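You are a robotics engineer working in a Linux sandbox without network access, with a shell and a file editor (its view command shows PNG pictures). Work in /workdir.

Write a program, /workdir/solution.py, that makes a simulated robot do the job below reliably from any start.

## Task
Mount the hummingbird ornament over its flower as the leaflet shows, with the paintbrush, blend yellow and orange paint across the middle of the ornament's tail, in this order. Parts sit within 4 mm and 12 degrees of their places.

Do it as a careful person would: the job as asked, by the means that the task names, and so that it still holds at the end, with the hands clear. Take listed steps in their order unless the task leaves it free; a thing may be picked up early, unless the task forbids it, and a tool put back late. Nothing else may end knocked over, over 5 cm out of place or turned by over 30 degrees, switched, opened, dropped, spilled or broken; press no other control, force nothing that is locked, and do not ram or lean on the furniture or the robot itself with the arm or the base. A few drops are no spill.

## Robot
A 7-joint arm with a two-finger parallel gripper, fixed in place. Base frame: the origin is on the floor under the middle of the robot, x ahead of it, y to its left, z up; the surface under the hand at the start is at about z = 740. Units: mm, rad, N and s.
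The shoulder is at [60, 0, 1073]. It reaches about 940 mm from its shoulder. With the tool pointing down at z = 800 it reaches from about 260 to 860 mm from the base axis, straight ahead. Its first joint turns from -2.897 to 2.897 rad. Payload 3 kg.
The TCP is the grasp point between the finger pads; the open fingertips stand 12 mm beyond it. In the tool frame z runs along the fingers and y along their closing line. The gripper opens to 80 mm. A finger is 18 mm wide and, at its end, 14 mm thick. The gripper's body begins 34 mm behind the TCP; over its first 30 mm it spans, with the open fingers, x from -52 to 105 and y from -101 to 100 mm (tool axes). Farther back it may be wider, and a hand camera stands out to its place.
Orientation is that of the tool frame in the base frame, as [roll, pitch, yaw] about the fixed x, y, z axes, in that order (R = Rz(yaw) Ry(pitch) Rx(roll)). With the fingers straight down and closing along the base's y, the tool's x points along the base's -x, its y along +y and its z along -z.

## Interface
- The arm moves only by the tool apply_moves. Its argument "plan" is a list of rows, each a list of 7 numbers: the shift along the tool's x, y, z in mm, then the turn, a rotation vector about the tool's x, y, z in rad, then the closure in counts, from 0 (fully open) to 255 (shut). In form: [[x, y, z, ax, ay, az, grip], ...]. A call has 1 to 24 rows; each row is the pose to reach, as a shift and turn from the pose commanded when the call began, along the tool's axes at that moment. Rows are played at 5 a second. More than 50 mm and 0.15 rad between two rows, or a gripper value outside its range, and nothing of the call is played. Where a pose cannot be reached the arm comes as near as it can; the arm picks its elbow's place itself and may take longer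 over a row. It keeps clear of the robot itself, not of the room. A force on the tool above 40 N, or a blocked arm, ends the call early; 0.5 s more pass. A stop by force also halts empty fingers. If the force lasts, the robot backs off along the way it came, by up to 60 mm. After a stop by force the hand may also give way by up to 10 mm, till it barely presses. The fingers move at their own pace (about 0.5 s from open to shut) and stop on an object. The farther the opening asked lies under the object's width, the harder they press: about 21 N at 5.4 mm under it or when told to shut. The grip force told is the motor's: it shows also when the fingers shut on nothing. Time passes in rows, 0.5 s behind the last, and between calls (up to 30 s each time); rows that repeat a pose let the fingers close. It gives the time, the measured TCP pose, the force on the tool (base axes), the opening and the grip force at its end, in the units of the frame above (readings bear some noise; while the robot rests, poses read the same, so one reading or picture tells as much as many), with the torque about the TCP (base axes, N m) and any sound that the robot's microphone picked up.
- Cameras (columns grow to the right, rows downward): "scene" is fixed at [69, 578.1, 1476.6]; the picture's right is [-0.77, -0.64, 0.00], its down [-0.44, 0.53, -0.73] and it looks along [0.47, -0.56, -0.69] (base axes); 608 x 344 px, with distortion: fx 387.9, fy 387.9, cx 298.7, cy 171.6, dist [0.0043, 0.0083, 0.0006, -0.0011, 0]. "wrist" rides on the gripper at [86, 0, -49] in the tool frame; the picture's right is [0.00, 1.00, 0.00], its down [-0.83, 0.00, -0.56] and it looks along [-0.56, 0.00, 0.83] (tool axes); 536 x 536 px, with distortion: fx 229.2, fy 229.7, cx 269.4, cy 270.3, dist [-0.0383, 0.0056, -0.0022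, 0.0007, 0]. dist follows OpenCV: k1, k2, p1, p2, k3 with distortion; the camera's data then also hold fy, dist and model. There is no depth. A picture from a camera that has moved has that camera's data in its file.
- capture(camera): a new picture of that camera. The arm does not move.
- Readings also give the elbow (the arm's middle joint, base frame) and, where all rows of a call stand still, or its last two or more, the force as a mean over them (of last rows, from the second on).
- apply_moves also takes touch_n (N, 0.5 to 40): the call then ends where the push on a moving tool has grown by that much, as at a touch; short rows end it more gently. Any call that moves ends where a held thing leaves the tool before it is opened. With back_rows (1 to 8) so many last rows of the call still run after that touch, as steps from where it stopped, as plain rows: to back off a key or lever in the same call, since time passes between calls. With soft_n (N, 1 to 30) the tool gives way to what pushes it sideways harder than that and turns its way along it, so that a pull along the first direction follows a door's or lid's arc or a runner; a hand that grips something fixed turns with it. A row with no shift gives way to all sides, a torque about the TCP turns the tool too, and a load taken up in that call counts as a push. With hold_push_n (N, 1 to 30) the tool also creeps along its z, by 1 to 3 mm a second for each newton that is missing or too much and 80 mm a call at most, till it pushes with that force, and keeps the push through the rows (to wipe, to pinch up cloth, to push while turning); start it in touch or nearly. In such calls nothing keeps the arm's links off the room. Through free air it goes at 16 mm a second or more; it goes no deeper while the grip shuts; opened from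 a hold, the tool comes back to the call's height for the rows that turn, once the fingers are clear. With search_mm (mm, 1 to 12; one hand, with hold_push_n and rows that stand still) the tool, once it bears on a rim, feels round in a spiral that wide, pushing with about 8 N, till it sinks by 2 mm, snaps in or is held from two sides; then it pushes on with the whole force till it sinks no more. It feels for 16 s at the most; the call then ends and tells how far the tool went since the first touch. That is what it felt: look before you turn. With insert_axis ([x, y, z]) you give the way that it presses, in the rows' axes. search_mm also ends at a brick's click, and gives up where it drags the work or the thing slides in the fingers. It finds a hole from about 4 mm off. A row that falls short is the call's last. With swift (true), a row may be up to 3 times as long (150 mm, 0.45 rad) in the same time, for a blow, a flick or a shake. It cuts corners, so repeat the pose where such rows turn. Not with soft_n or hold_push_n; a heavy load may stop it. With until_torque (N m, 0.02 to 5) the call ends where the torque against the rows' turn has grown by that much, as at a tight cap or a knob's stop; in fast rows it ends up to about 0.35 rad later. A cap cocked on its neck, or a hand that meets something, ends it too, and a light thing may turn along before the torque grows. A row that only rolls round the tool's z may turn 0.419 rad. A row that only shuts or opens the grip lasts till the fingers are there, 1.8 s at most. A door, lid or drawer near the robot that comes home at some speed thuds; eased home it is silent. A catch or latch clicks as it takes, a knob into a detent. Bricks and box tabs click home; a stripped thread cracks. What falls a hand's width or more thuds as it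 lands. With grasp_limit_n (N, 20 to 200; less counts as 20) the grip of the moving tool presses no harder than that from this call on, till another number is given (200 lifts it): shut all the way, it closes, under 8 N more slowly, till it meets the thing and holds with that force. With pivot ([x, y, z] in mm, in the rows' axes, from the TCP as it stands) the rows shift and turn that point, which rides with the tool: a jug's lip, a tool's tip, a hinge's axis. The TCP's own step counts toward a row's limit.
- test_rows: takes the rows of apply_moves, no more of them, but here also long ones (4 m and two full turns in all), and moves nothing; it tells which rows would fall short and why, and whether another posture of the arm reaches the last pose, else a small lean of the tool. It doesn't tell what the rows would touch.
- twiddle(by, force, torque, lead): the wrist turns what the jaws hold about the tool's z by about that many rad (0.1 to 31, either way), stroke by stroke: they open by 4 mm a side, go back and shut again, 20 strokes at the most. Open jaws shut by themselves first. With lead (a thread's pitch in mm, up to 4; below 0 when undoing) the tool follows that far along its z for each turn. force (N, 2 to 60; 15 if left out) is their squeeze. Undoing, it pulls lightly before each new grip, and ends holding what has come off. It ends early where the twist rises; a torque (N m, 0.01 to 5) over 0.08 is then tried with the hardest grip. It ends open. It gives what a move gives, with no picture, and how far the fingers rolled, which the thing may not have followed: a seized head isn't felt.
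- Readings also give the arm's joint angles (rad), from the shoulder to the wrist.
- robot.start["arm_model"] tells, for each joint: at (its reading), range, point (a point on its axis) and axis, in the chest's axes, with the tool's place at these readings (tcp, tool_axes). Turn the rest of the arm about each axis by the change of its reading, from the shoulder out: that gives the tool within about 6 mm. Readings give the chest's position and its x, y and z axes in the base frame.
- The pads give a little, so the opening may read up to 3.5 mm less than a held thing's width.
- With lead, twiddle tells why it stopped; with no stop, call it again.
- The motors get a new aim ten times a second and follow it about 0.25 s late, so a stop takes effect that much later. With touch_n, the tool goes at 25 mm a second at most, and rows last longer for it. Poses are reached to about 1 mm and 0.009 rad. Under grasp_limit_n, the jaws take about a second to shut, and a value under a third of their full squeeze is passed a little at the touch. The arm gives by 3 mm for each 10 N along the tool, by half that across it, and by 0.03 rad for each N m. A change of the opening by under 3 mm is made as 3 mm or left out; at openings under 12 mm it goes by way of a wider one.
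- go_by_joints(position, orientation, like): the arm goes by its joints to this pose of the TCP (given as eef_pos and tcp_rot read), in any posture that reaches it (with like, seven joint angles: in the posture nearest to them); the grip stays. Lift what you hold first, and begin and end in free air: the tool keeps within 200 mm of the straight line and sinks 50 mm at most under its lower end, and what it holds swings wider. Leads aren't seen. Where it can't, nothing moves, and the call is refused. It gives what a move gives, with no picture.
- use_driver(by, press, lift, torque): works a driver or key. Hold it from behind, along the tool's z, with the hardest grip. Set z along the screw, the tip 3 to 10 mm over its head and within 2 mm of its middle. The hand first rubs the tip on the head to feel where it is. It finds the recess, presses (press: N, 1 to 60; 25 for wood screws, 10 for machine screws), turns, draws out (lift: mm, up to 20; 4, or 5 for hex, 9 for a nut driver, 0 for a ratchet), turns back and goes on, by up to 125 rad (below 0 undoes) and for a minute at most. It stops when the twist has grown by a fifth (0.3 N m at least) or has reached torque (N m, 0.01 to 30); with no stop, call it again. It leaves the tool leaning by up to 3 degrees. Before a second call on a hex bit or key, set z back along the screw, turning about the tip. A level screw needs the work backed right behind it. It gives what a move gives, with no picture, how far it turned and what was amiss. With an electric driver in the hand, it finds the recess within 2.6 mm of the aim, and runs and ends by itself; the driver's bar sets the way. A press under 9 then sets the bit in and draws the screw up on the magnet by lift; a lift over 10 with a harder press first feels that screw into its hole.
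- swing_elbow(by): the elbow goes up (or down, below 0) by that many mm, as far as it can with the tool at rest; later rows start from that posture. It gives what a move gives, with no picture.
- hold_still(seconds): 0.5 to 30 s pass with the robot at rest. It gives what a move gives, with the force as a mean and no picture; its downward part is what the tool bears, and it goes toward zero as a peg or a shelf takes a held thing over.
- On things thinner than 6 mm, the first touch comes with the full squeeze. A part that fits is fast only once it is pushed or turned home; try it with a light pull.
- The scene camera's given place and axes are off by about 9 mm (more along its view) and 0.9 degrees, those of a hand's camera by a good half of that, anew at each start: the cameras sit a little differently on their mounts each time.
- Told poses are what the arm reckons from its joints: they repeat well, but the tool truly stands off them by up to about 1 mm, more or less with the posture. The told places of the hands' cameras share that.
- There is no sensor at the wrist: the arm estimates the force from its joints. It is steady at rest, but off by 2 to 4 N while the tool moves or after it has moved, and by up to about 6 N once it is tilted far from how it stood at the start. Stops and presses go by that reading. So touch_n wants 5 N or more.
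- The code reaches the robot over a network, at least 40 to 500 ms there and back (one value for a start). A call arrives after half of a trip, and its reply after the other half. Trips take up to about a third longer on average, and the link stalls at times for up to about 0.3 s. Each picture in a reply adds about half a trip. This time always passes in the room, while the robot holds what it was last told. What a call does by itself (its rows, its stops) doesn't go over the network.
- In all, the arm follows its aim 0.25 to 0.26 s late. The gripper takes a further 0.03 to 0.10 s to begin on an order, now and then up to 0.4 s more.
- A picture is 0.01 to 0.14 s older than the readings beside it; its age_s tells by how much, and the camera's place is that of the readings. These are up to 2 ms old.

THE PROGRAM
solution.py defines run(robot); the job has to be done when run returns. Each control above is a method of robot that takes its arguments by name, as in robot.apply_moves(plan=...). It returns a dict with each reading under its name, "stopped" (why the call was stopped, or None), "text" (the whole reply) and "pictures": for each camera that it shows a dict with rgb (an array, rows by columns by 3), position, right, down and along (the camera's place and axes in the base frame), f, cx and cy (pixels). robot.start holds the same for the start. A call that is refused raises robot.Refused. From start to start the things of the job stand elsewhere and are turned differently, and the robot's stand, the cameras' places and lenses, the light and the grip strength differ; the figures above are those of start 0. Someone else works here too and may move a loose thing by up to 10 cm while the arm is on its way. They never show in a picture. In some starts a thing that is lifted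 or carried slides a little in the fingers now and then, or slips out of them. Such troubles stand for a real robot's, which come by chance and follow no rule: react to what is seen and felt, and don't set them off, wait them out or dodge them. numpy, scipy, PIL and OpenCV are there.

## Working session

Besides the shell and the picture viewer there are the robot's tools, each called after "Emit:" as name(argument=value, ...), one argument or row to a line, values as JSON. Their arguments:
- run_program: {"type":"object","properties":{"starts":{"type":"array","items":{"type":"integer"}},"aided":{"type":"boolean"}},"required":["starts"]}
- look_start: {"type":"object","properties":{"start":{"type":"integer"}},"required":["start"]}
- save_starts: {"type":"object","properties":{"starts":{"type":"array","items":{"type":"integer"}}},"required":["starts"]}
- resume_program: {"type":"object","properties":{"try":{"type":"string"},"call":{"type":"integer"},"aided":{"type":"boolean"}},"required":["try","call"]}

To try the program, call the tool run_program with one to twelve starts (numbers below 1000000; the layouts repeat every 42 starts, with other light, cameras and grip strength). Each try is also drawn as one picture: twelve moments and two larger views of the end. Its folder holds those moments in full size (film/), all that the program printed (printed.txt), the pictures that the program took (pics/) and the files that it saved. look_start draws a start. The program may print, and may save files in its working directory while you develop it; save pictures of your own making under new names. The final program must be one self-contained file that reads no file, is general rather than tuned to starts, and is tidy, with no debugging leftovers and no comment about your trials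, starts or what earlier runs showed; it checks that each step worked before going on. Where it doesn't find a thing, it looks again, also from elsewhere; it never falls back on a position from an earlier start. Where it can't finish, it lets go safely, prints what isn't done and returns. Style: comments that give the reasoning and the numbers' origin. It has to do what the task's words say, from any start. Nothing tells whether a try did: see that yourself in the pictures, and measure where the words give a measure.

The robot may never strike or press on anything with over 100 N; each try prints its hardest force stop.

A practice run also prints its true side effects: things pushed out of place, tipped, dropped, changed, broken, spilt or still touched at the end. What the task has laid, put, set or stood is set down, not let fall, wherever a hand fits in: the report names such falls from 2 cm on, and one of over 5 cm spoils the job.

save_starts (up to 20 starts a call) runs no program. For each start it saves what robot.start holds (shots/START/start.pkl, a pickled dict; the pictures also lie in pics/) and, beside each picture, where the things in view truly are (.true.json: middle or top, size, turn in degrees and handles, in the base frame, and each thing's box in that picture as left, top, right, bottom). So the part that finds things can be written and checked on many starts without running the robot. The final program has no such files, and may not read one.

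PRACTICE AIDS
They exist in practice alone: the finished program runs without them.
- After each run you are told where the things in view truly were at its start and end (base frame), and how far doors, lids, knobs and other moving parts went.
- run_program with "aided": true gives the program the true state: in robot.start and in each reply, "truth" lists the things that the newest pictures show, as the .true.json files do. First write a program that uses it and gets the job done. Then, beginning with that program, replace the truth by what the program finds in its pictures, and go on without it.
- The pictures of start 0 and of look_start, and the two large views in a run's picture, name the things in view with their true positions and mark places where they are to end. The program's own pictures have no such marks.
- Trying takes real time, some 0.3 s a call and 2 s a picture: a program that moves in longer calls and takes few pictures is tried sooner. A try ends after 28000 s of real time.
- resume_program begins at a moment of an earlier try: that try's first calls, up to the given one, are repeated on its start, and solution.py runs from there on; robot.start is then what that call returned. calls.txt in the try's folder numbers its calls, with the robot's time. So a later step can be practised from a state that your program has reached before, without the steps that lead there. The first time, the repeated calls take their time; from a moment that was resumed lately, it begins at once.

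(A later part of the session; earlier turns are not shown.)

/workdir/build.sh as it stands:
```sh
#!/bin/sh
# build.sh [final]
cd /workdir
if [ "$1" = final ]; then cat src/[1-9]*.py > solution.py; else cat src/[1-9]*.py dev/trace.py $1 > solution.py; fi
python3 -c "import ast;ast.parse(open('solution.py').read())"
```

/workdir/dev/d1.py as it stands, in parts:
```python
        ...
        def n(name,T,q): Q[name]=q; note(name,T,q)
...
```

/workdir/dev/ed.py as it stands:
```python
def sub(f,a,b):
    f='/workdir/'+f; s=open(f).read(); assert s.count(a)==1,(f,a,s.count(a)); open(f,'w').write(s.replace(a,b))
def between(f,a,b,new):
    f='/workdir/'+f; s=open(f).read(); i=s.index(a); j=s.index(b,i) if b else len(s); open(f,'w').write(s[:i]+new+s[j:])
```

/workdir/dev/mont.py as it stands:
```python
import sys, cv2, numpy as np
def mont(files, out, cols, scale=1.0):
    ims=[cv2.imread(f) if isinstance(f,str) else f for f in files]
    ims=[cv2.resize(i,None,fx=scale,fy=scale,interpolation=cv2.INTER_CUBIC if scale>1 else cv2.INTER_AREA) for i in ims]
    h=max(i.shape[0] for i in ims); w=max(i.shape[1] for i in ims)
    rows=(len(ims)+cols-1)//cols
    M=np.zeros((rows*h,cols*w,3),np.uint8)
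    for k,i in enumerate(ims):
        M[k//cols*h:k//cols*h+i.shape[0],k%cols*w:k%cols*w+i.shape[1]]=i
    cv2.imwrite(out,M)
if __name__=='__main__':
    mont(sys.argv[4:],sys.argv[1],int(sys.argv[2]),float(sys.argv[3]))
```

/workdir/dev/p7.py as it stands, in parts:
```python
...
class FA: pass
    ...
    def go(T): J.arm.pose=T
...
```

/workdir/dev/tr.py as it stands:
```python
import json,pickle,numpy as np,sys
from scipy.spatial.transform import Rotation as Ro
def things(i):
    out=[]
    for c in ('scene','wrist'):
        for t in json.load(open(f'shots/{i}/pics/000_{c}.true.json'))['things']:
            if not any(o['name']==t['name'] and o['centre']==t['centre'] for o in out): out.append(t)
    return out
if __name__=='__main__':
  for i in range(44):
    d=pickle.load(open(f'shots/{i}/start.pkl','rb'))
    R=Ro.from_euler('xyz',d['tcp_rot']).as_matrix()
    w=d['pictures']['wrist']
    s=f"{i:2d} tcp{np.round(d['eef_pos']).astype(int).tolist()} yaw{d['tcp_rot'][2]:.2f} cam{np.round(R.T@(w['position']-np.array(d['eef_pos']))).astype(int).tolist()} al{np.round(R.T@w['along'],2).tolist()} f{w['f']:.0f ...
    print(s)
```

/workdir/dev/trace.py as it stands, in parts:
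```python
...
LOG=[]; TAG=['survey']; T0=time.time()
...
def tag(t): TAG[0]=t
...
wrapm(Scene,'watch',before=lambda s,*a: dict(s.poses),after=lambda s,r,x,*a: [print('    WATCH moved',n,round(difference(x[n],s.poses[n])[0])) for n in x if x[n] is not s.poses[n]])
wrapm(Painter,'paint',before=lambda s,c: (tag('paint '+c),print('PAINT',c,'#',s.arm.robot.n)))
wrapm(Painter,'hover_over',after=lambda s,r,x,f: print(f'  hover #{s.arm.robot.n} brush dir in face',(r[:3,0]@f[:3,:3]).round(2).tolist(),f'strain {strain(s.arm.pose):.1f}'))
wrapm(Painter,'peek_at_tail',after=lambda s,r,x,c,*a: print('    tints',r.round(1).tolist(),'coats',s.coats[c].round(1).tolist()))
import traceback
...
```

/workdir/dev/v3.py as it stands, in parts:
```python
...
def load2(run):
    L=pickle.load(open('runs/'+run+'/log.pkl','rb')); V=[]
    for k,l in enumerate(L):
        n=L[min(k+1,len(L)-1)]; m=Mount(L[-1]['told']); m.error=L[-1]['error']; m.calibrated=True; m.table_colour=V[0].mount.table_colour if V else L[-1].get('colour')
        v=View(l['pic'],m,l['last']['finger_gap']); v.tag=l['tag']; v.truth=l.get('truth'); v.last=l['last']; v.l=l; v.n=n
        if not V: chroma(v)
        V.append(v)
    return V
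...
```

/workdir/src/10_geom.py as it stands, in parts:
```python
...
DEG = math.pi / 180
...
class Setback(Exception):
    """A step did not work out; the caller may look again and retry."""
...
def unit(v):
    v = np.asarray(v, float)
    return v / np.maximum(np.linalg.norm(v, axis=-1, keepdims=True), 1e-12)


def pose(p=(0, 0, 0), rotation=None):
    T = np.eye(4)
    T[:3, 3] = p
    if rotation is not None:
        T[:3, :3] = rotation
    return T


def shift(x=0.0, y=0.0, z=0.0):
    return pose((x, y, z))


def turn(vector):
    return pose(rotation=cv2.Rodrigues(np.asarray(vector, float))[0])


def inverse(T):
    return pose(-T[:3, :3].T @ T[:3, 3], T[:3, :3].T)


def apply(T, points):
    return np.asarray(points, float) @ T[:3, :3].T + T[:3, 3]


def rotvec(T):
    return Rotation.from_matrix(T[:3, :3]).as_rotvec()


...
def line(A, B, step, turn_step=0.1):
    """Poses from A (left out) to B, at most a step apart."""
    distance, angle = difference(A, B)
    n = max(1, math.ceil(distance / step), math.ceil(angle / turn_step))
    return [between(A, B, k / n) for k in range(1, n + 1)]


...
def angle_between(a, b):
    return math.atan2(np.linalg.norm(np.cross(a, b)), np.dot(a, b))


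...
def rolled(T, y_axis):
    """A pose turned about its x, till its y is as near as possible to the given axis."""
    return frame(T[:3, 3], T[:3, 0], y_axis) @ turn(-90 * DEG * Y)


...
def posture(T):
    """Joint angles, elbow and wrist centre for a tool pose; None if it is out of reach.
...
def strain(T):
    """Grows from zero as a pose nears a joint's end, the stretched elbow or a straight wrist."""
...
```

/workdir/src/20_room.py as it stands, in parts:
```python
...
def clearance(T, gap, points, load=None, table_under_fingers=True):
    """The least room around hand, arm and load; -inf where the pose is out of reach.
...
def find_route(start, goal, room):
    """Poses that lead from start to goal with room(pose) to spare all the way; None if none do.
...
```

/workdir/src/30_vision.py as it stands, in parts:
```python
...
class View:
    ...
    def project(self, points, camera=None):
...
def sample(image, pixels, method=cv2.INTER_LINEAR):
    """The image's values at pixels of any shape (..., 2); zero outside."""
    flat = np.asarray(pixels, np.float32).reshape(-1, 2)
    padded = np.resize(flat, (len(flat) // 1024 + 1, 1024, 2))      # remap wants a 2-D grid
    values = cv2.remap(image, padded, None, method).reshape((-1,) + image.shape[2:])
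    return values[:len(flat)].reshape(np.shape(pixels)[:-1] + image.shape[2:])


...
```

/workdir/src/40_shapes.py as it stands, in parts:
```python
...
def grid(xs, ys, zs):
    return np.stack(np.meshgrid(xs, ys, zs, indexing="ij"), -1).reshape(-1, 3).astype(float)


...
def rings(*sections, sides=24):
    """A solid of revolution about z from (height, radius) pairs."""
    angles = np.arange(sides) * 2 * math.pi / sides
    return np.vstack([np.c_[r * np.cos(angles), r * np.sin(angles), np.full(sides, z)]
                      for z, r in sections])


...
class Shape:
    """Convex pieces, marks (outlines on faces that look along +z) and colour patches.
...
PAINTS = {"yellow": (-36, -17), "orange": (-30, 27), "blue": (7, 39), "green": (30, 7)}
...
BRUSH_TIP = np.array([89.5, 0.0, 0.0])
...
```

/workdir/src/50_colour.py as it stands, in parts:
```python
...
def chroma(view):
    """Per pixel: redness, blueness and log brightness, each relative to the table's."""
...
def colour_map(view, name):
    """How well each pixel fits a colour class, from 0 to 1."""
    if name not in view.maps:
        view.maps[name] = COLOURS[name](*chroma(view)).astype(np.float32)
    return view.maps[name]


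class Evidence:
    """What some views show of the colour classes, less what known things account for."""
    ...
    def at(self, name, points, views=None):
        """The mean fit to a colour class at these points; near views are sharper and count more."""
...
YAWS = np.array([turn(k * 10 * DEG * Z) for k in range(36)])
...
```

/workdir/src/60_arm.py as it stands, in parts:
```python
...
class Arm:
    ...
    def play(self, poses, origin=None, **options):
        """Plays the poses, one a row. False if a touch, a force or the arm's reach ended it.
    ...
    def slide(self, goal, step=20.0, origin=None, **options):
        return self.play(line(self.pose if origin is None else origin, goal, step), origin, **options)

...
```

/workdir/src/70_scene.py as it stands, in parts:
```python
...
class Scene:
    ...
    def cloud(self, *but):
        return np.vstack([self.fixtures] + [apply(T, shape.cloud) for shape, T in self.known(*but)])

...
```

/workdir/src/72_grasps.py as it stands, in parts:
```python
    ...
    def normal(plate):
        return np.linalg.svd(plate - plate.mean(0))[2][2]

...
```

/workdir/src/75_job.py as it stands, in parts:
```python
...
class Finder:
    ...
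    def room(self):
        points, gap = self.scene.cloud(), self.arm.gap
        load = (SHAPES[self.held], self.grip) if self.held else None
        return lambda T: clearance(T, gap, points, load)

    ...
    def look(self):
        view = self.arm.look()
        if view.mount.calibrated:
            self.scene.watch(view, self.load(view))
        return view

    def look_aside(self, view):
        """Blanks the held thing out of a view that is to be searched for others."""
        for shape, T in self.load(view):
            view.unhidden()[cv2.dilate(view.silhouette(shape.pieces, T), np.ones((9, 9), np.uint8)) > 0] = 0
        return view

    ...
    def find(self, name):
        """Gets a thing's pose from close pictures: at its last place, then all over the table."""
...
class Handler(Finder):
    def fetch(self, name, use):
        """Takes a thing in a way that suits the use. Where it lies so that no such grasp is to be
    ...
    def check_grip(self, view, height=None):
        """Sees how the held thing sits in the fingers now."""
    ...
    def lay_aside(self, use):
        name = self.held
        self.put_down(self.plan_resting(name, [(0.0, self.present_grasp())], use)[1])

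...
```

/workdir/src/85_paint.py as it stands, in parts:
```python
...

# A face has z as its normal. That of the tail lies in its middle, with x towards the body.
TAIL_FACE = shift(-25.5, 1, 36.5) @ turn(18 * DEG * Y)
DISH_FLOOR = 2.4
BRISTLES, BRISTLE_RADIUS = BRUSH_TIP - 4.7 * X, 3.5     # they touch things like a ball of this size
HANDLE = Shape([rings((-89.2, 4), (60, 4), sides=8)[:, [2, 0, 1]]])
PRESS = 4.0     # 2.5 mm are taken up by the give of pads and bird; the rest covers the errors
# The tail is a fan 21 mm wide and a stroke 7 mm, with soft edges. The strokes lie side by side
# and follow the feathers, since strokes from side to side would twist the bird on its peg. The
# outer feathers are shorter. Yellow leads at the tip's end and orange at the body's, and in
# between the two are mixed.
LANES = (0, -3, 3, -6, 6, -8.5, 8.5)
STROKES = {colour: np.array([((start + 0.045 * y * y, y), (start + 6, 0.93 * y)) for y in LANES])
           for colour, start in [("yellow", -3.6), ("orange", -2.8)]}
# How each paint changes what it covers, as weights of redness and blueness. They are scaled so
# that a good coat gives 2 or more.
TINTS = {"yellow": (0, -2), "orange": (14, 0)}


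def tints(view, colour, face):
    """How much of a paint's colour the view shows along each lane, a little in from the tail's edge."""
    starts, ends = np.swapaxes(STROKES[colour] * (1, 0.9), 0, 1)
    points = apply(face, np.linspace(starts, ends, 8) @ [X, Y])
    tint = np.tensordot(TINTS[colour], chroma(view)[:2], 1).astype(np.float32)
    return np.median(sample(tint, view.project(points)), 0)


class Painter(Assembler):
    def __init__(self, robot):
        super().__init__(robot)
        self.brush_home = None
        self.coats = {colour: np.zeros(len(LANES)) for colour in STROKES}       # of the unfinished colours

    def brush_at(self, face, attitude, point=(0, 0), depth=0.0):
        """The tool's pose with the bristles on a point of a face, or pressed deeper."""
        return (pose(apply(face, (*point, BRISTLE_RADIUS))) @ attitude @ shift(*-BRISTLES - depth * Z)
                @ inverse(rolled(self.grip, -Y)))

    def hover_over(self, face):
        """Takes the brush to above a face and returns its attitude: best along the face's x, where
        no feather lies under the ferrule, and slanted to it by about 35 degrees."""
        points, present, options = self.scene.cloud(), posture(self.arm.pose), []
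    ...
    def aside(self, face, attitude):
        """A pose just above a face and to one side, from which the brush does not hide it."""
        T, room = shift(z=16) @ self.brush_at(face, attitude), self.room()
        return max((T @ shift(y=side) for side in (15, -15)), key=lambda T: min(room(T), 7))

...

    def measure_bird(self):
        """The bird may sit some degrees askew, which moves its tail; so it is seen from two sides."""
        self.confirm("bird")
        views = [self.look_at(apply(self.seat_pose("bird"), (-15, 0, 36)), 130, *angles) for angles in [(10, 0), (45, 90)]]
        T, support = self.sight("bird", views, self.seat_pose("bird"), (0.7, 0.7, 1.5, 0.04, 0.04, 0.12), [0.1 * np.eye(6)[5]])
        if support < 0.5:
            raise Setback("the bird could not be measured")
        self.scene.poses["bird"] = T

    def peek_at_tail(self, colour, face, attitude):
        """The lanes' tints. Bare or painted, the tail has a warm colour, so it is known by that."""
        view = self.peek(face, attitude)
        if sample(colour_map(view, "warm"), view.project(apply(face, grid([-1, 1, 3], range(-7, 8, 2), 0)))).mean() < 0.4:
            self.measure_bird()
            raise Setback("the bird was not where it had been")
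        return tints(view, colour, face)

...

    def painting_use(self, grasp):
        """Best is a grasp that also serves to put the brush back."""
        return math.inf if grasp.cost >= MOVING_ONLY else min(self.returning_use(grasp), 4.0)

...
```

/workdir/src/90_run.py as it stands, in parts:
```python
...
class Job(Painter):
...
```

View /workdir/dev/a.png

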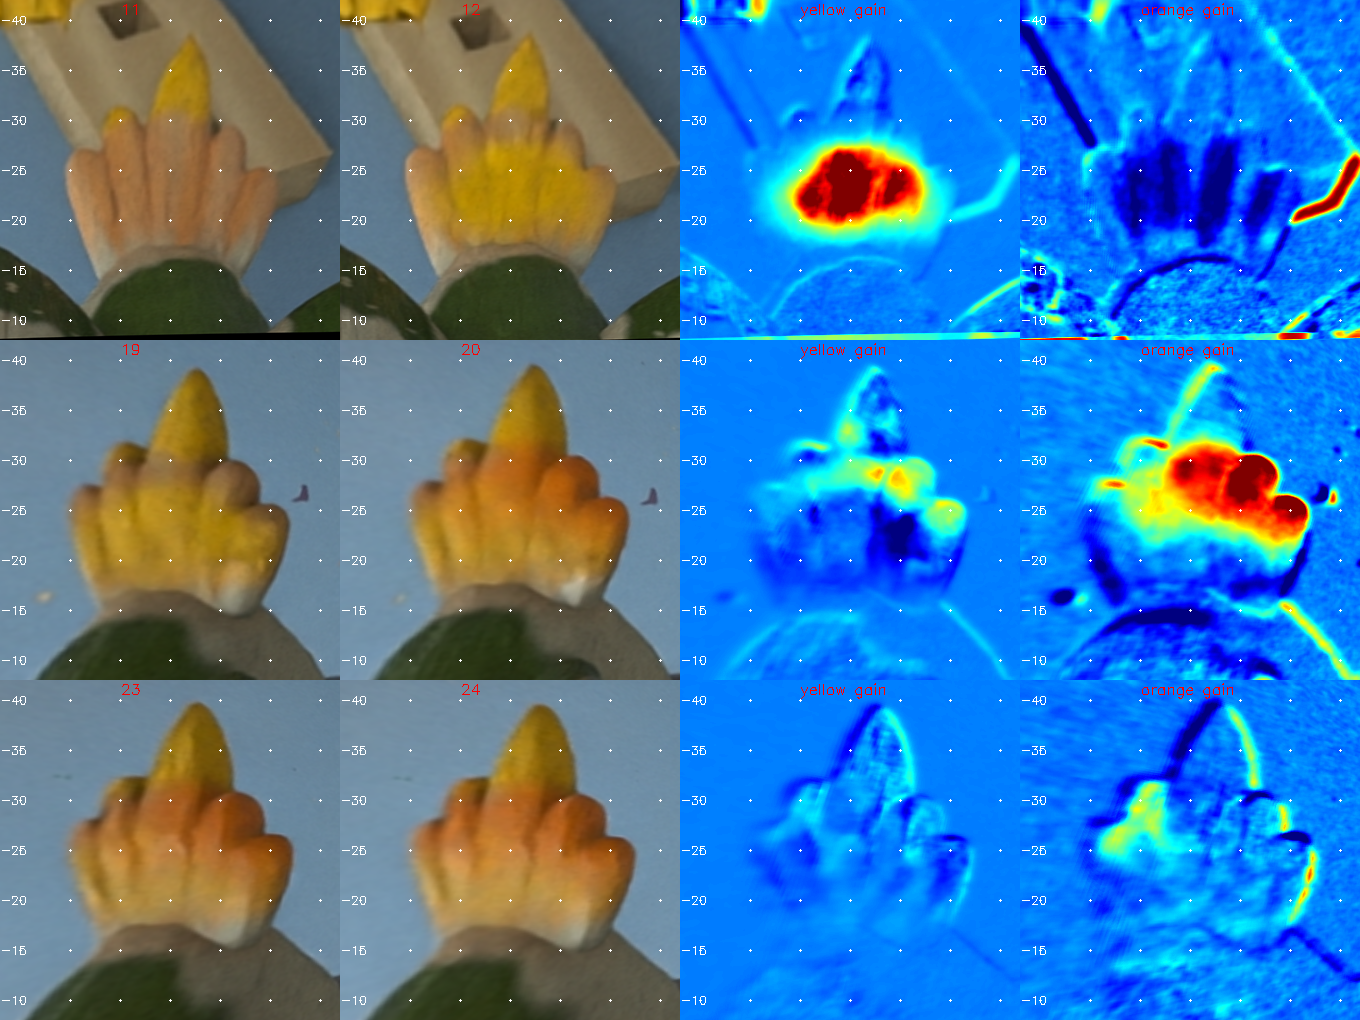

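```bash
cd /workdir && cat dev/v3.py | head -40; cat dev/p7.py; cat src/20_room.py
```

```text
exec(open('/workdir/dev/ld.py').read())
# v3 run idx,idx,... [radius scale cols]: logged pictures with the overlay of what the program believed just after each
def load2(run):
    L=pickle.load(open('runs/'+run+'/log.pkl','rb')); V=[]
    for k,l in enumerate(L):
        n=L[min(k+1,len(L)-1)]; m=Mount(L[-1]['told']); m.error=L[-1]['error']; m.calibrated=True; m.table_colour=V[0].mount.table_colour if V else L[-1].get('colour')
        v=View(l['pic'],m,l['last']['finger_gap']); v.tag=l['tag']; v.truth=l.get('truth'); v.last=l['last']; v.l=l; v.n=n
        if not V: chroma(v)
        V.append(v)
    return V
if __name__=='__main__':
    V=load2(sys.argv[1]); ims=[]; r=int(sys.argv[3]) if len(sys.argv)>3 else 200; s=float(sys.argv[4]) if len(sys.argv)>4 else 1.2
    for k in sys.argv[2].split(','):
        raw=k.endswith('r'); k=int(k.rstrip('r')); v=V[k]
        n=v.n if v.n['held']==v.l['held'] else v.l
        items=[(SHAPES[a],T) for a,T in n['poses'].items() if a!='leaflet' and apply(inverse(v.camera),T[:3,3])[2]>30]
        if n['held']: items=[(SHAPES[n['held']],v.tool@n['grip'])]+items
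        ims.append(draw(v,[] if raw else items,c=(268,int(sys.argv[6]) if len(sys.argv)>6 else 300),r=r,s=s,txt=f'{k} {v.tag}'))
    mont(ims,'dev/a.png',int(sys.argv[5]) if len(sys.argv)>5 else 3,1)
# brush feasibility on the true layouts
exec(open('/workdir/dev/p2.py').read())
class FA: pass
print(len(grasps_of(BRUSH)))
for i in eval(sys.argv[1]):
    J=layout(i); S=J.scene; t0=time.time()
    if any(n not in S.poses for n in ('plinth','brush')): print(i,'missing',[n for n in SHAPES if n not in S.poses]); continue
    for name in SEATS: S.poses[name]=J.seat_pose(name); S.mounted.append(name)
    if i==30: S.poses['brush']=S.poses['brush']@turn(5*DEG*Y)
    J.brush_home=None; S.note('brush',S.poses['brush']); T=S.poses['brush']
    r=np.linalg.norm((T[:3,3]-SHOULDER)[:2]); rel=wrap(heading(T[:3,0])-heading(T[:3,3]-SHOULDER))/DEG
    out=[f'{i} r{r:.0f} rel{rel:.0f} z{T[2,3]:.0f}']
    J.arm=FA(); J.arm.gap=9; J.find=lambda n: None
    def take(n,g):
        T=S.poses.pop(n); J.arm.pose=shift(z=80)@T@g.tool; J.held=n; J.grip=inverse(g.tool); J.grasp=g
        if J.brush_home is None: J.brush_home=T
        out.append(f'TAKE{g.tool[:3,3].round().tolist()} c{g.cost:.1f}')
    def put(T):
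        S.poses['brush']=T; J.held=None; d,a=difference(T,J.brush_home); out.append(f'PUT {d:.0f}mm {a/DEG:.0f}d')
    def go(T): J.arm.pose=T
    J.go,J.take,J.put_down=go,take,put
    try:
        J.fetch('brush',J.painting_use)
        for face in ([S.poses['dish']@shift(*PAINTS[c],DISH_FLOOR) for c in TINTS] if 'dish' in S.poses else [])+[S.poses['bird']@TAIL_FACE]:
            J.arm.pose=J.arm.pose; a=J.hover_over(face); out.append(f'{(a[:3,0]@face[:3,:3]).round(1).tolist()} s{strain(J.brush_at(face,a)):.1f}' if face[2,3]>800 else f's{strain(J.brush_at(face,a)):.1f}')
        try: J.put_brush_back()
        except Setback as e: J.put_brush_back()
    except Setback as e: out.append(f'FAIL {e}')
    print(' | '.join(out),f'{time.time()-t0:.0f}s',flush=True)


# ---------------------------------------------------------------------------------------------
# Keeping clear. Things are clouds of surface points, the hand is a set of boxes in the tool
# frame (low and high corner, from its outline in the scene camera), the arm a few capsules.
# ---------------------------------------------------------------------------------------------

HAND_BOXES = [[(-23, -102, -108), (23, 102, -34)],     # body
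              [(-53, -17, -80), (-23, 17, -38)],       # block on its back
              [(23, -8, -95), (72, 8, -62)],           # camera stalk
              [(70, -15, -76), (106, 15, -44)],        # camera
              [(-46, -90, -150), (46, 100, -100)]]     # last link with its lug and cable
CORNER_BITS = np.array([[i, j, k] for i in (0, 1) for j in (0, 1) for k in (0, 1)])


def finger_boxes(gap):
    boxes = []
    for low, high in [((-9, gap / 2, -8), (9, gap / 2 + 14, 12)),
                      ((-11, gap / 2 + 1, -34), (11, gap / 2 + 25, -8))]:
        boxes += [[low, high], [(low[0], -high[1], low[2]), (high[0], -low[1], high[2])]]
    return boxes


def box_distance(boxes, points):
    """Least distance of the points from the boxes; below zero where one is inside."""
    if not len(points):
        return 100.0
    boxes = np.asarray(boxes, float)
    out = np.maximum(boxes[:, None, 0] - points, points - boxes[:, None, 1])
    return (np.linalg.norm(np.maximum(out, 0), axis=2) + np.minimum(out.max(2), 0)).min()


def height_of(boxes, T):
    """Height of the boxes' lowest corner over the table."""
    boxes = np.asarray(boxes, float)
    corners = boxes[:, :1] + CORNER_BITS * (boxes[:, 1:] - boxes[:, :1])
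    return apply(T, corners)[..., 2].min() - TABLE


def capsule_distance(a, b, radius, points):
    distance = min(a[2], b[2]) - TABLE
    if len(points):
        share = np.clip((points - a) @ (b - a) / ((b - a) @ (b - a)), 0, 1)
        distance = min(distance, np.linalg.norm(points - a - share[:, None] * (b - a), axis=1).min())
    return distance - radius


def clearance(T, gap, points, load=None, table_under_fingers=True):
    """The least room around hand, arm and load; -inf where the pose is out of reach.

    load is the held thing's (shape, pose in the tool frame)."""
    found = posture(T)
    if found is None:
        return -math.inf
    _, elbow, wrist = found
    local = apply(inverse(T), points)
    local = local[(np.abs(local - (25, 0, -30)) < (140, 150, 170)).all(1)]
    fingers = finger_boxes(gap)
    room = [box_distance(HAND_BOXES + fingers, local),
            height_of(HAND_BOXES + (fingers if table_under_fingers else []), T)]
    if load is not None:
        shape, grip = load
        room += [box_distance(shape.boxes, apply(inverse(grip), local)),
                 apply(T @ grip, shape.corners)[:, 2].min() - TABLE]
    hub = T[:3, 3] - WRIST_TO_TCP * T[:3, 2]
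    # The forearm's shell passes the wrist on one side, up to 130 mm from its centre.
    aside = 72 * unit(np.cross(T[:3, 2], wrist - hub))
    high = points[points[:, 2] > min(hub[2], wrist[2]) - 170]
    for a, b, radius in [(hub + 60 * T[:3, 2], hub - 45 * T[:3, 2], 50),
                         (wrist - aside, wrist + aside, 58), (wrist, elbow, 70),
                         (wrist - aside, elbow, 55), (wrist + aside, elbow, 55)]:
        room.append(capsule_distance(a, b, radius, high))
    return min(room)


def joint_path(start, goal):
    """Tool poses along the straight way between two postures, a row's length apart."""
    poses, last = [], forward(start)
    for share in np.linspace(0, 1, 2 + int(40 * np.abs(goal - start).max())):
        T = forward(start + share * (goal - start))
        distance, angle = difference(last, T)
        if distance > 24 or angle > 0.09:
            poses.append(T)
            last = T
    return poses + [forward(goal)]


def find_route(start, goal, room):
    """Poses that lead from start to goal with room(pose) to spare all the way; None if none do.

    The way is up, across and down, as low as it may be. Where that is blocked, as by the
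    leaflet, it goes by a pose drawn in towards the robot. The way up or down may be tight,
    if it has to be, and is then slower."""
    def ramp(T, height, wanted):
        top = shift(z=max(0.0, height - T[2, 3])) @ T
        poses = line(T, top, 2 * wanted) if top[2, 3] > T[2, 3] else []
        least = min(room(T) - 2.5, wanted)
        return (top, poses) if room(top) >= 18 and all(room(P) >= least for P in poses) else (None, [])

    for wanted, drawn_in in itertools.product((9.5, 3.5), (False, True)):
        for height in (0, 830, 870, 910, 950, 1000, 1060):
            (a, up), (b, down) = ramp(start, height, wanted), ramp(goal, height, wanted)
            if a is None or b is None:
                continue
            stops = [posture(a)[0], posture(b)[0]]
            if drawn_in:
                stops[1:1] = [np.array([q[0], 0, 0, 2.0, 0, 1.14, q[6]]) for q in stops]
            across = [T for p, q in zip(stops, stops[1:]) for T in joint_path(p, q)]
            if all(room(T) >= 18 for T in across):
                return up + across + down[-2::-1] + ([goal] if down else [])
    return None
```

```bash
cd /workdir && cat > dev/h1.py <<'EOF'
__name__='x'
exec(open('/workdir/dev/v3.py').read())
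V=load2(sys.argv[1])
class FA: pass
for k in map(int,sys.argv[2].split(',')):
    v=V[k]; n=v.n
    J=Job.__new__(Job); J.scene=Scene((69,578,1476)); J.scene.poses=dict(n['poses']); J.scene.fixtures=n['fixtures']; J.held='brush'; J.grip=n['grip']
    J.arm=FA(); J.arm.gap=v.last['finger_gap']; J.arm.pose=v.tool
    face=J.scene.poses['bird']@TAIL_FACE; points=J.scene.cloud(); room=J.room(); out=[]
    print(k,'grip',J.grip[:3,3].round(1),(rotvec(J.grip)/DEG).round(1))
    for yaw,pitch in itertools.product(YAWS,(25,32,40,48,56)):
        a=yaw@turn(pitch*DEG*Y); T=J.brush_at(face,a); slant=angle_between(a[:3,0],face[:3,2])-90*DEG
        if slant>22*DEG and strain(T)<10:
            c=strain(T)+3*abs(slant-35*DEG)+1.5*abs(a[:3,0]@face[:3,1])
            out.append((c,pitch,(a[:3,0]@face[:3,:3]).round(2).tolist(),T,a))
    for c,p,d,T,a in sorted(out,key=lambda o:o[0])[:14]:
        print(f'{c:.2f} p{p}',d,[round(clearance(T@shift(y=s),J.arm.gap,points,(HANDLE,J.grip)),1) for s in (0,-8,8)],[round(room(shift(z=z)@T),1) for z in (18,29,40)],round(room(J.aside(face,a)),1),bool(find_route(J.arm.pose,shift(z=40)@T,room)))
EOF
python3 dev/h1.py 021_start0 10,18
```

```text
Traceback (most recent call last):
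  File "/workdir/dev/h1.py", line 7, in <module>
    J=Job.__new__(Job); J.scene=Scene((69,578,1476)); J.scene.poses=dict(n['poses']); J.scene.fixtures=n['fixtures']; J.held='brush'; J.grip=n['grip']
      ^^^
NameError: name 'Job' is not defined
```

```bash
cd /workdir && cat dev/ld.py | head -20; sed -i 's/J=Job.__new__(Job)/J=Painter.__new__(Painter)/' dev/h1.py; head -12 dev/p2.py
```

```text
import sys,pickle,glob,re,time,json
sys.path.insert(0,'/workdir/dev')
from mont import mont
for f in sorted(glob.glob('/workdir/src/[1-8]*.py')): exec(compile(open(f).read(),f,'exec'))
np.set_printoptions(precision=2,suppress=True,linewidth=170)
def tcp(last): return pose(last['eef_pos'],Rotation.from_euler('xyz',last['tcp_rot']).as_matrix())
def loadlog(path):
    L=pickle.load(open(path+'/log.pkl','rb'))
    m=Mount(pose((86,0,-49),Rotation.from_euler('xyz',[-34.2,0,90],degrees=True).as_matrix()))
    V=[]
    for l in L:
        v=View(l['pic'],m,l['last']['finger_gap']); v.tag=l['tag']; v.truth=l.get('truth'); v.last=l['last']; V.append(v)
    return V
def truthof(V,name):
    for v in V:
        for t in v.truth or []:
            if t['name']==name: return t
def tpose(t): return shift(t['centre'][0],t['centre'][1],t['foot_top_z'][0])@turn(t['yaw']*DEG*Z)
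def draw(v,items,c=None,r=90,s=3,txt=''):
    if c is None: c=v.project(apply(items[0][1],items[0][0].middle))
# planning on the true layouts
__name__='x'
exec(open('/workdir/dev/v3.py').read()); exec(open('/workdir/dev/d1.py').read())
from tr import things
L=pickle.load(open('runs/011_start0/log.pkl','rb')); B=L[43]['poses']['bird']; B0=inverse(shift(388,13,740)@turn(173*DEG*Z))@B
def layout(i):
    th=things(i); S=Scene((69,578,1476)); leaves=[t for t in th if t['name']=='clay leaf']
    for n in SHAPES:
        ts=[t for t in th if t['name']==TN[n]]
        if n=='upper leaf': ts=ts[1:]
        if not ts: continue
        t=ts[0]; Y_=turn(t['yaw']*DEG*Z); c=np.array(t['centre'])
```

```bash
cd /workdir && python3 dev/h1.py 021_start0 10,18
```

```text
10 grip [-9.6  0.5 10.2] [179.8  -0.2  -2.8]
0.31 p48 [0.86, 0.03, -0.51] [np.float64(13.9), np.float64(13.3), np.float64(13.3)] [np.float64(13.7), np.float64(24.0), np.float64(34.7)] 13.0 True
0.32 p56 [0.78, 0.03, -0.63] [np.float64(7.5), np.float64(7.5), np.float64(7.5)] [np.float64(13.4), np.float64(23.8), np.float64(34.6)] 12.7 True
0.41 p48 [0.85, -0.09, -0.52] [np.float64(10.9), np.float64(14.1), np.float64(6.5)] [np.float64(13.7), np.float64(24.0), np.float64(33.4)] 10.2 True
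0.42 p56 [0.77, -0.07, -0.63] [np.float64(7.6), np.float64(7.6), np.float64(4.8)] [np.float64(13.4), np.float64(22.0), np.float64(28.2)] 7.9 True
0.44 p56 [0.77, 0.12, -0.63] [np.float64(8.1), np.float64(4.0), np.float64(8.4)] [np.float64(13.3), np.float64(22.3), np.float64(30.3)] 10.8 True
0.45 p48 [0.84, 0.15, -0.52] [np.float64(10.4), np.float64(5.8), np.float64(14.6)] [np.float64(13.6), np.float64(23.9), np.float64(34.7)] 11.1 True
0.56 p48 [0.81, 0.26, -0.53] [np.float64(3.3), np.float64(0.0), np.float64(8.3)] [np.float64(13.0), np.float64(21.7), np.float64(31.4)] 9.6 True
0.58 p48 [0.83, -0.2, -0.52] [np.float64(4.3), np.float64(9.2), np.float64(0.2)] [np.float64(11.9), np.float64(18.2), np.float64(26.3)] 11.6 True
0.59 p56 [0.74, 0.22, -0.64] [np.float64(1.1), np.float64(-2.6), np.float64(6.1)] [np.float64(8.4), np.float64(15.0), np.float64(24.0)] 9.6 True
0.62 p56 [0.75, -0.16, -0.64] [np.float64(1.9), np.float64(8.2), np.float64(-1.8)] [np.float64(9.3), np.float64(13.6), np.float64(20.0)] 11.6 True
0.66 p48 [0.76, 0.36, -0.54] [np.float64(-1.9), np.float64(-6.5), np.float64(1.5)] [np.float64(7.3), np.float64(18.1), np.float64(29.0)] 8.1 True
0.72 p40 [0.92, 0.03, -0.39] [np.float64(14.9), np.float64(15.0), np.float64(15.4)] [np.float64(14.2), np.float64(24.3), np.float64(35.0)] 13.4 True
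0.73 p48 [0.78, -0.31, -0.54] [np.float64(-1.8), np.float64(2.9), np.float64(-5.8)] [np.float64(3.7), np.float64(11.6), np.float64(22.3)] 9.8 True
0.73 p48 [0.69, 0.46, -0.56] [np.float64(-6.3), np.float64(-6.3), np.float64(-3.3)] [np.float64(7.7), np.float64(18.3), np.float64(29.2)] 7.4 True
18 grip [-17.2   0.7  12.7] [179.4   0.1 -14.5]
0.33 p56 [0.78, 0.03, -0.63] [np.float64(-6.8), np.float64(-3.9), np.float64(-6.8)] [np.float64(4.6), np.float64(13.0), np.float64(21.6)] 4.9 True
0.33 p48 [0.86, 0.03, -0.51] [np.float64(-1.7), np.float64(-1.3), np.float64(-1.7)] [np.float64(11.5), np.float64(20.7), np.float64(27.8)] 9.1 True
0.43 p56 [0.77, -0.07, -0.63] [np.float64(-6.8), np.float64(-6.8), np.float64(-5.1)] [np.float64(4.6), np.float64(11.6), np.float64(15.1)] 2.6 True
0.43 p48 [0.85, -0.09, -0.52] [np.float64(-2.0), np.float64(-2.0), np.float64(-2.0)] [np.float64(10.9), np.float64(15.1), np.float64(20.8)] 10.2 True
0.46 p56 [0.77, 0.12, -0.63] [np.float64(-2.9), np.float64(-3.0), np.float64(-5.9)] [np.float64(5.1), np.float64(9.2), np.float64(14.8)] 3.2 True
0.47 p48 [0.84, 0.15, -0.52] [np.float64(-0.1), np.float64(-2.4), np.float64(-1.0)] [np.float64(8.8), np.float64(14.1), np.float64(20.5)] 10.7 True
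0.58 p48 [0.81, 0.26, -0.53] [np.float64(-3.6), np.float64(-7.6), np.float64(0.1)] [np.float64(1.9), np.float64(6.2), np.float64(13.9)] 9.5 True
0.60 p56 [0.74, 0.22, -0.64] [np.float64(-3.6), np.float64(-8.0), np.float64(-1.3)] [np.float64(-0.8), np.float64(2.3), np.float64(7.3)] 5.2 True
0.61 p48 [0.83, -0.2, -0.52] [np.float64(-1.1), np.float64(-0.9), np.float64(-6.5)] [np.float64(3.3), np.float64(7.9), np.float64(12.6)] 11.1 True
0.64 p56 [0.75, -0.16, -0.64] [np.float64(-4.0), np.float64(-7.2), np.float64(-3.8)] [np.float64(0.8), np.float64(4.2), np.float64(7.9)] 3.1 True
0.66 p48 [0.76, 0.36, -0.54] [np.float64(-8.9), np.float64(-13.1), np.float64(-4.6)] [np.float64(-3.4), np.float64(0.7), np.float64(9.8)] 3.6 True
0.73 p48 [0.69, 0.46, -0.56] [np.float64(-13.8), np.float64(-13.0), np.float64(-9.8)] [np.float64(-8.0), np.float64(0.0), np.float64(10.5)] -1.9 True
0.74 p40 [0.92, 0.03, -0.39] [np.float64(3.9), np.float64(3.9), np.float64(3.9)] [np.float64(14.2), np.float64(24.3), np.float64(33.5)] 11.9 True
0.75 p48 [0.78, -0.31, -0.54] [np.float64(-8.1), np.float64(-1.5), np.float64(-10.7)] [np.float64(-2.7), np.float64(-0.3), np.float64(5.2)] 7.0 True
```

```bash
cd /workdir && cat > /tmp/e.py <<'EOF'
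exec(open('/workdir/dev/ed.py').read())
f='src/85_paint.py'
s=open(f).read()
a=s.index('# A face has z as its normal'); b=s.index('    def measure_bird')
s=s[:a]+'''# A face has z as its normal. That of the tail lies in its middle, with x towards the body.
TAIL_FACE = shift(-25.5, 1, 36.5) @ turn(18 * DEG * Y)
DISH_FLOOR = 2.4
BRISTLES, BRISTLE_RADIUS = BRUSH_TIP - 4.7 * X, 3.5     # they touch things like a ball of this size
LEAD = 2.8      # their point lays the paint this far ahead of where they touch
HANDLE = Shape([rings((-89.2, 4), (60, 4), sides=8)[:, [2, 0, 1]]])
PRESS = 4.0     # 2.5 mm are taken up by the give of pads and bird; the rest covers the errors
# The tail is a fan 21 mm wide whose middle third is 9 mm long; paint spreads 1.5 mm round a
# stroke, with a soft edge of 2 mm more. The strokes lie side by side and follow the feathers,
# since strokes from side to side would twist the bird on its peg. The outer feathers are shorter.
# Yellow leads at the tip's end and orange at the body's, and in between the two are mixed.
LANES = (0, -3, 3, -6, 6, -8.5, 8.5)
STROKES = {colour: np.array([((start + 0.04 * y * y, y), (start + 7.2, 0.93 * y)) for y in LANES])
           for colour, start in [("yellow", -4.3), ("orange", -3.7)]}
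SPOTS = 8       # along each stroke, the paint is looked for at so many spots
# How each paint changes what it covers, as weights of redness and blueness. They are scaled so
# that a good coat gives 2 or more.
TINTS = {"yellow": (0, -2), "orange": (14, 0)}

# attitude: the brush's. side: how far the hand steps aside, so that the brush does not hide the face.
Setup = collections.namedtuple("Setup", "face attitude side")


def tints(view, colour, face):
    """How much of a paint's colour the view shows, [spot, lane], a little in from the tail's edge."""
    starts, ends = np.swapaxes(STROKES[colour] * (0.9, 0.88), 0, 1)
    points = apply(face, np.linspace(starts, ends, SPOTS) @ [X, Y])
    tint = np.tensordot(TINTS[colour], chroma(view)[:2], 1).astype(np.float32)
    return sample(tint, view.project(points))


def thickness(coat):
    """What a coat has at least, along two thirds of each lane."""
    return np.percentile(coat, 33, axis=0)


class Painter(Assembler):
    def __init__(self, robot):
        super().__init__(robot)
        self.brush_home = None
        self.coats = {colour: np.zeros((SPOTS, len(LANES))) for colour in STROKES}      # of the unfinished colours

    def brush_at(self, setup, point=(0, 0), depth=0.0):
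        """The tool's pose for painting a point of a face: just touching it, or pressed deeper."""
        touch = apply(setup.face, (*(point - LEAD * self.ahead(setup)), BRISTLE_RADIUS))
        return pose(touch) @ setup.attitude @ shift(*-BRISTLES - depth * Z) @ inverse(rolled(self.grip, -Y))

    @staticmethod
    def ahead(setup):
        """The way along the face that the brush points."""
        return unit((setup.attitude[:3, 0] @ setup.face[:3, :3])[:2])

    def aside(self, setup):
        return shift(z=16) @ self.brush_at(setup) @ shift(y=setup.side)

    def hover_over(self, face):
        """Takes the brush to above a face and returns the setup: best along the face's x, where
        no feather lies under the ferrule, and slanted to it by about 35 degrees."""
        points, present, options = self.scene.cloud(), posture(self.arm.pose), []
        for yaw, pitch in itertools.product(YAWS, (25, 32, 40, 48, 56)):
            setup = Setup(face, yaw @ turn(pitch * DEG * Y), 0)
            T, slant = self.brush_at(setup), angle_between(setup.attitude[:3, 0], face[:3, 2]) - 90 * DEG
            if slant > 22 * DEG and strain(T) < 10:
                way = 0.0 if present is None else np.abs(posture(T)[0] - present[0]).max()
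                options.append((strain(T) + 3 * abs(slant - 35 * DEG) + 1.5 * abs(self.ahead(setup)[1]) + 0.1 * way, setup, T))
        room = self.room()
        for _, setup, T in sorted(options, key=lambda option: option[0]):
            # The strokes reach 8 mm to either side.
            if all(clearance(T @ shift(y=y), self.arm.gap, points, (HANDLE, self.grip)) > 4 for y in (0, -8, 8)):
                setup = max((setup._replace(side=side) for side in (15, -15)), key=lambda s: room(self.aside(s)))
                if (room(self.aside(setup)) > 6 and all(room(shift(z=z) @ T) > 8 for z in (18, 29))
                        and find_route(self.arm.pose, shift(z=40) @ T, room)):
                    self.go(shift(z=40) @ T)
                    return setup
        raise Setback("the brush cannot get there")

    def guide(self, stops):
        """Moves through (pose, step) pairs, and backs off from anything that is felt."""
        way, last = [], self.arm.pose
        for T, step in stops:
            way, last = way + line(last, T, step), T
        if not self.arm.play(way, touch_n=10):
            self.arm.slide(shift(z=20) @ self.arm.pose, 4)
            raise Setback("the brush met something")

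    def peek(self, setup):
        """A picture of a face from aside, which also tells how the brush now sits in the fingers."""
        self.guide([(shift(z=16) @ self.brush_at(setup), 5), (self.aside(setup), 5)])
        view = self.look()
        try:
            self.check_grip(view)
        except Regrip:
            self.lay_aside(self.painting_use)
            raise
        return view

    def stroke(self, setup, ends, depth):
        """One stroke between two points of a face. The brush is drawn, since pushed it would jam.
        It rests a row at both ends, as the arm cuts corners."""
        start, end = sorted(ends, key=lambda point: -point @ self.ahead(setup))
        self.guide([(self.brush_at(setup, point, down), step) for point, down, step in [
            (start, -8, 5), (start, depth, 1.5), (start, depth, 1), (end, depth, 1.5), (end, depth, 1), (end, -8, 3)]])

    def dip(self, colour):
        """Draws the brush through the middle of a puddle, till its bristles show that colour."""
        setup = self.hover_over(self.scene.poses["dish"] @ shift(*PAINTS[colour], DISH_FLOOR))
        around = grid(range(-18, 19, 2), range(-18, 19, 2), 1)
        seen = Evidence([self.look_aside(self.peek(setup))]).at(colour, apply(setup.face, around))
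        if seen.sum() < 30:     # of some 80 points that a puddle covers
            self.find("dish")
            raise Setback(f"the {colour} paint was not where it had been")
        middle, ahead = np.average(around, 0, seen)[:2], self.ahead(setup)
        for extra in (0, 1.5, 3):
            self.stroke(setup, [middle + 3 * ahead, middle], PRESS + extra)
            view = self.peek(setup)
            bristles = apply(view.tool @ self.grip, grid(range(79, 87), [-2, 0, 2], 1))
            if sample(colour_map(view, colour), view.project(bristles)).mean() > 0.4:
                return
        raise Setback(f"the brush does not take up the {colour} paint")

'''+s[b:]
a=s.index('    def peek_at_tail'); b=s.index('    def painting_use')
s=s[:a]+'''    def peek_at_tail(self, colour, setup):
        """The lanes' tints. Bare or painted, the tail has a warm colour, so it is known by that."""
        view = self.peek(setup)
        tail = view.project(apply(setup.face, grid([-1, 1, 3], range(-7, 8, 2), 0)))
        if sample(colour_map(view, "warm"), tail).mean() < 0.4:
            self.measure_bird()
            raise Setback("the bird was not where it had been")
        return tints(view, colour, setup.face)

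    def paint(self, colour):
        """Makes the strokes of one colour. Those that leave too little paint are made again:
        deeper, longer and, as the tail falls away to its sides, farther out."""
        if self.held is None:
            self.measure_bird()
            self.find("dish")
            self.fetch("brush", self.painting_use)
        coat = self.coats[colour]
        for extra in range(3):
            thin = thickness(coat) < 1
            if thin.any():
                self.dip(colour)
                setup = self.hover_over(self.scene.poses["bird"] @ TAIL_FACE)
                before = self.peek_at_tail(colour, setup)
                for k, ends in enumerate(STROKES[colour][thin] * (1 + 0.15 * extra, 1 + 0.08 * extra)):
                    # The brush stays pivoted, so each stroke goes a little deeper.
                    self.stroke(setup, ends, PRESS + 0.7 * extra + 0.3 * k)
                coat += self.peek_at_tail(colour, setup) - before
        # Glare may hide a thin coat, and an outermost lane may be seen off the tail's edge.
        if np.sum(thickness(coat) < 0.5) > 1:
            self.measure_bird()
            raise Setback(f"the {colour} paint does not cover the tail")
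        del self.coats[colour]

'''+s[b:]
open(f,'w').write(s)
sub('dev/trace.py',"(r[:3,0]@f[:3,:3])","(r.attitude[:3,0]@f[:3,:3])")
sub('dev/trace.py',"print('    tints',r.round(1).tolist(),'coats',s.coats[c].round(1).tolist())","print(f'    tints p{len(LOG)-1}',np.median(r,0).astype(float).round(1).tolist(),'coats',thickness(s.coats[c]).round(1).tolist())")
sub('dev/trace.py',"before=lambda s,c: (tag('paint '+c),print('PAINT',c,'#',s.arm.robot.n))","before=lambda s,c: (tag('paint '+c),print('PAINT',c,'#',s.arm.robot.n),s.coats[c])[2],after=lambda s,r,x,c: print('  COAT',c,thickness(x).round(1).tolist())")
s=open('dev/p7.py').read().replace("a=J.hover_over(face)","u=J.hover_over(face); a=u.attitude").replace("J.brush_at(face,a)","J.brush_at(u)"); open('dev/p7.py','w').write(s)
EOF
python3 /tmp/e.py && ./build.sh && python3 dev/p7.py "[0,1,2,3]"; cat dev/res.py
```

```text
1287
0 r589 rel-125 z753 | TAKE[10.0, 0.0, 10.0] c0.5 | s0.2 | s0.1 | [0.8, 0.0, -0.6] s0.1 | PUT 0mm 0d 2s
1 r696 rel157 z754 | TAKE[9.0, 0.0, 3.0] c0.1 | [0.8, -0.0, -0.6] s0.0 | PUT 0mm 0d 3s
2 r443 rel97 z753 | TAKE[19.0, 0.0, 8.0] c0.5 | s0.0 | s0.0 | [0.8, 0.0, -0.6] s0.0 | PUT 0mm 0d 2s
3 r583 rel21 z745 | TAKE[-2.0, 0.0, 8.0] c0.5 | s0.0 | s0.8 | [-0.7, -0.0, -0.7] s0.0 | PUT 0mm 0d 2s
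# res.py RUN CALL -> dev/state.py: what the program knew at the last picture before that call
__name__='x'
exec(open('/workdir/dev/v3.py').read())
import base64,zlib
V=load2(sys.argv[1]); call=int(sys.argv[2])
later=[v for v in V if v.l['n']>call]; l=(later[0] if later else V[-1]).l
if 'table' in V[-1].l: table,fix=V[-1].l['table'],V[-1].l['fixtures']
else:
    S=Scene((69,578,1476)); S.table=table_outline(Evidence(V[:13])); S.poses=dict(l['poses']); S.add_wall(); table,fix=S.table.points[S.table.vertices],S.fixtures
st=dict(poses={k:T.tolist() for k,T in l['poses'].items()},mounted=l['mounted'],held=l['held'],grip=None if l['grip'] is None else l['grip'].tolist(),error=l['error'].tolist(),told=l['told'].tolist(),table=table.tolist(),fixtures=fix.round().tolist(),colour=V[0].mount.table_colour.tolist(),extra=l.get('extra'))
print('state of call',l['n'],'held',l['held'],'mounted',l['mounted'])
open('dev/state.py','w').write(f'''
import base64,zlib
STATE=pickle.loads(zlib.decompress(base64.b64decode({base64.b64encode(zlib.compress(pickle.dumps(st)))!r})))
def restored(cls,robot):
    S=STATE; robot.start=dict(robot.start); robot.start['pictures']={{'wrist':robot.r.capture(camera='wrist')['pictures']['wrist'],'scene':{{'position':(69,578,1476)}}}}
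    job=cls(robot); s,m=job.scene,job.arm.mount
    s.poses={{k:np.array(T) for k,T in S['poses'].items()}}; s.mounted=S['mounted']; s.table=ConvexHull(S['table']); s.fixtures=np.array(S['fixtures'])
    m.error,m.told,m.calibrated,m.table_colour=np.array(S['error']),np.array(S['told']),True,np.array(S['colour'])
    job.arm.closure=255 if S['held'] else int(round(255*(1-min(80,job.arm.gap)/80)))
    if S['held']: job.held,job.grip=S['held'],np.array(S['grip'])
    if S['extra']:
        for k,x in S['extra'].items(): setattr(job,k,Grasp(*x) if k=='grasp' and x else x)
    return job
''')
```

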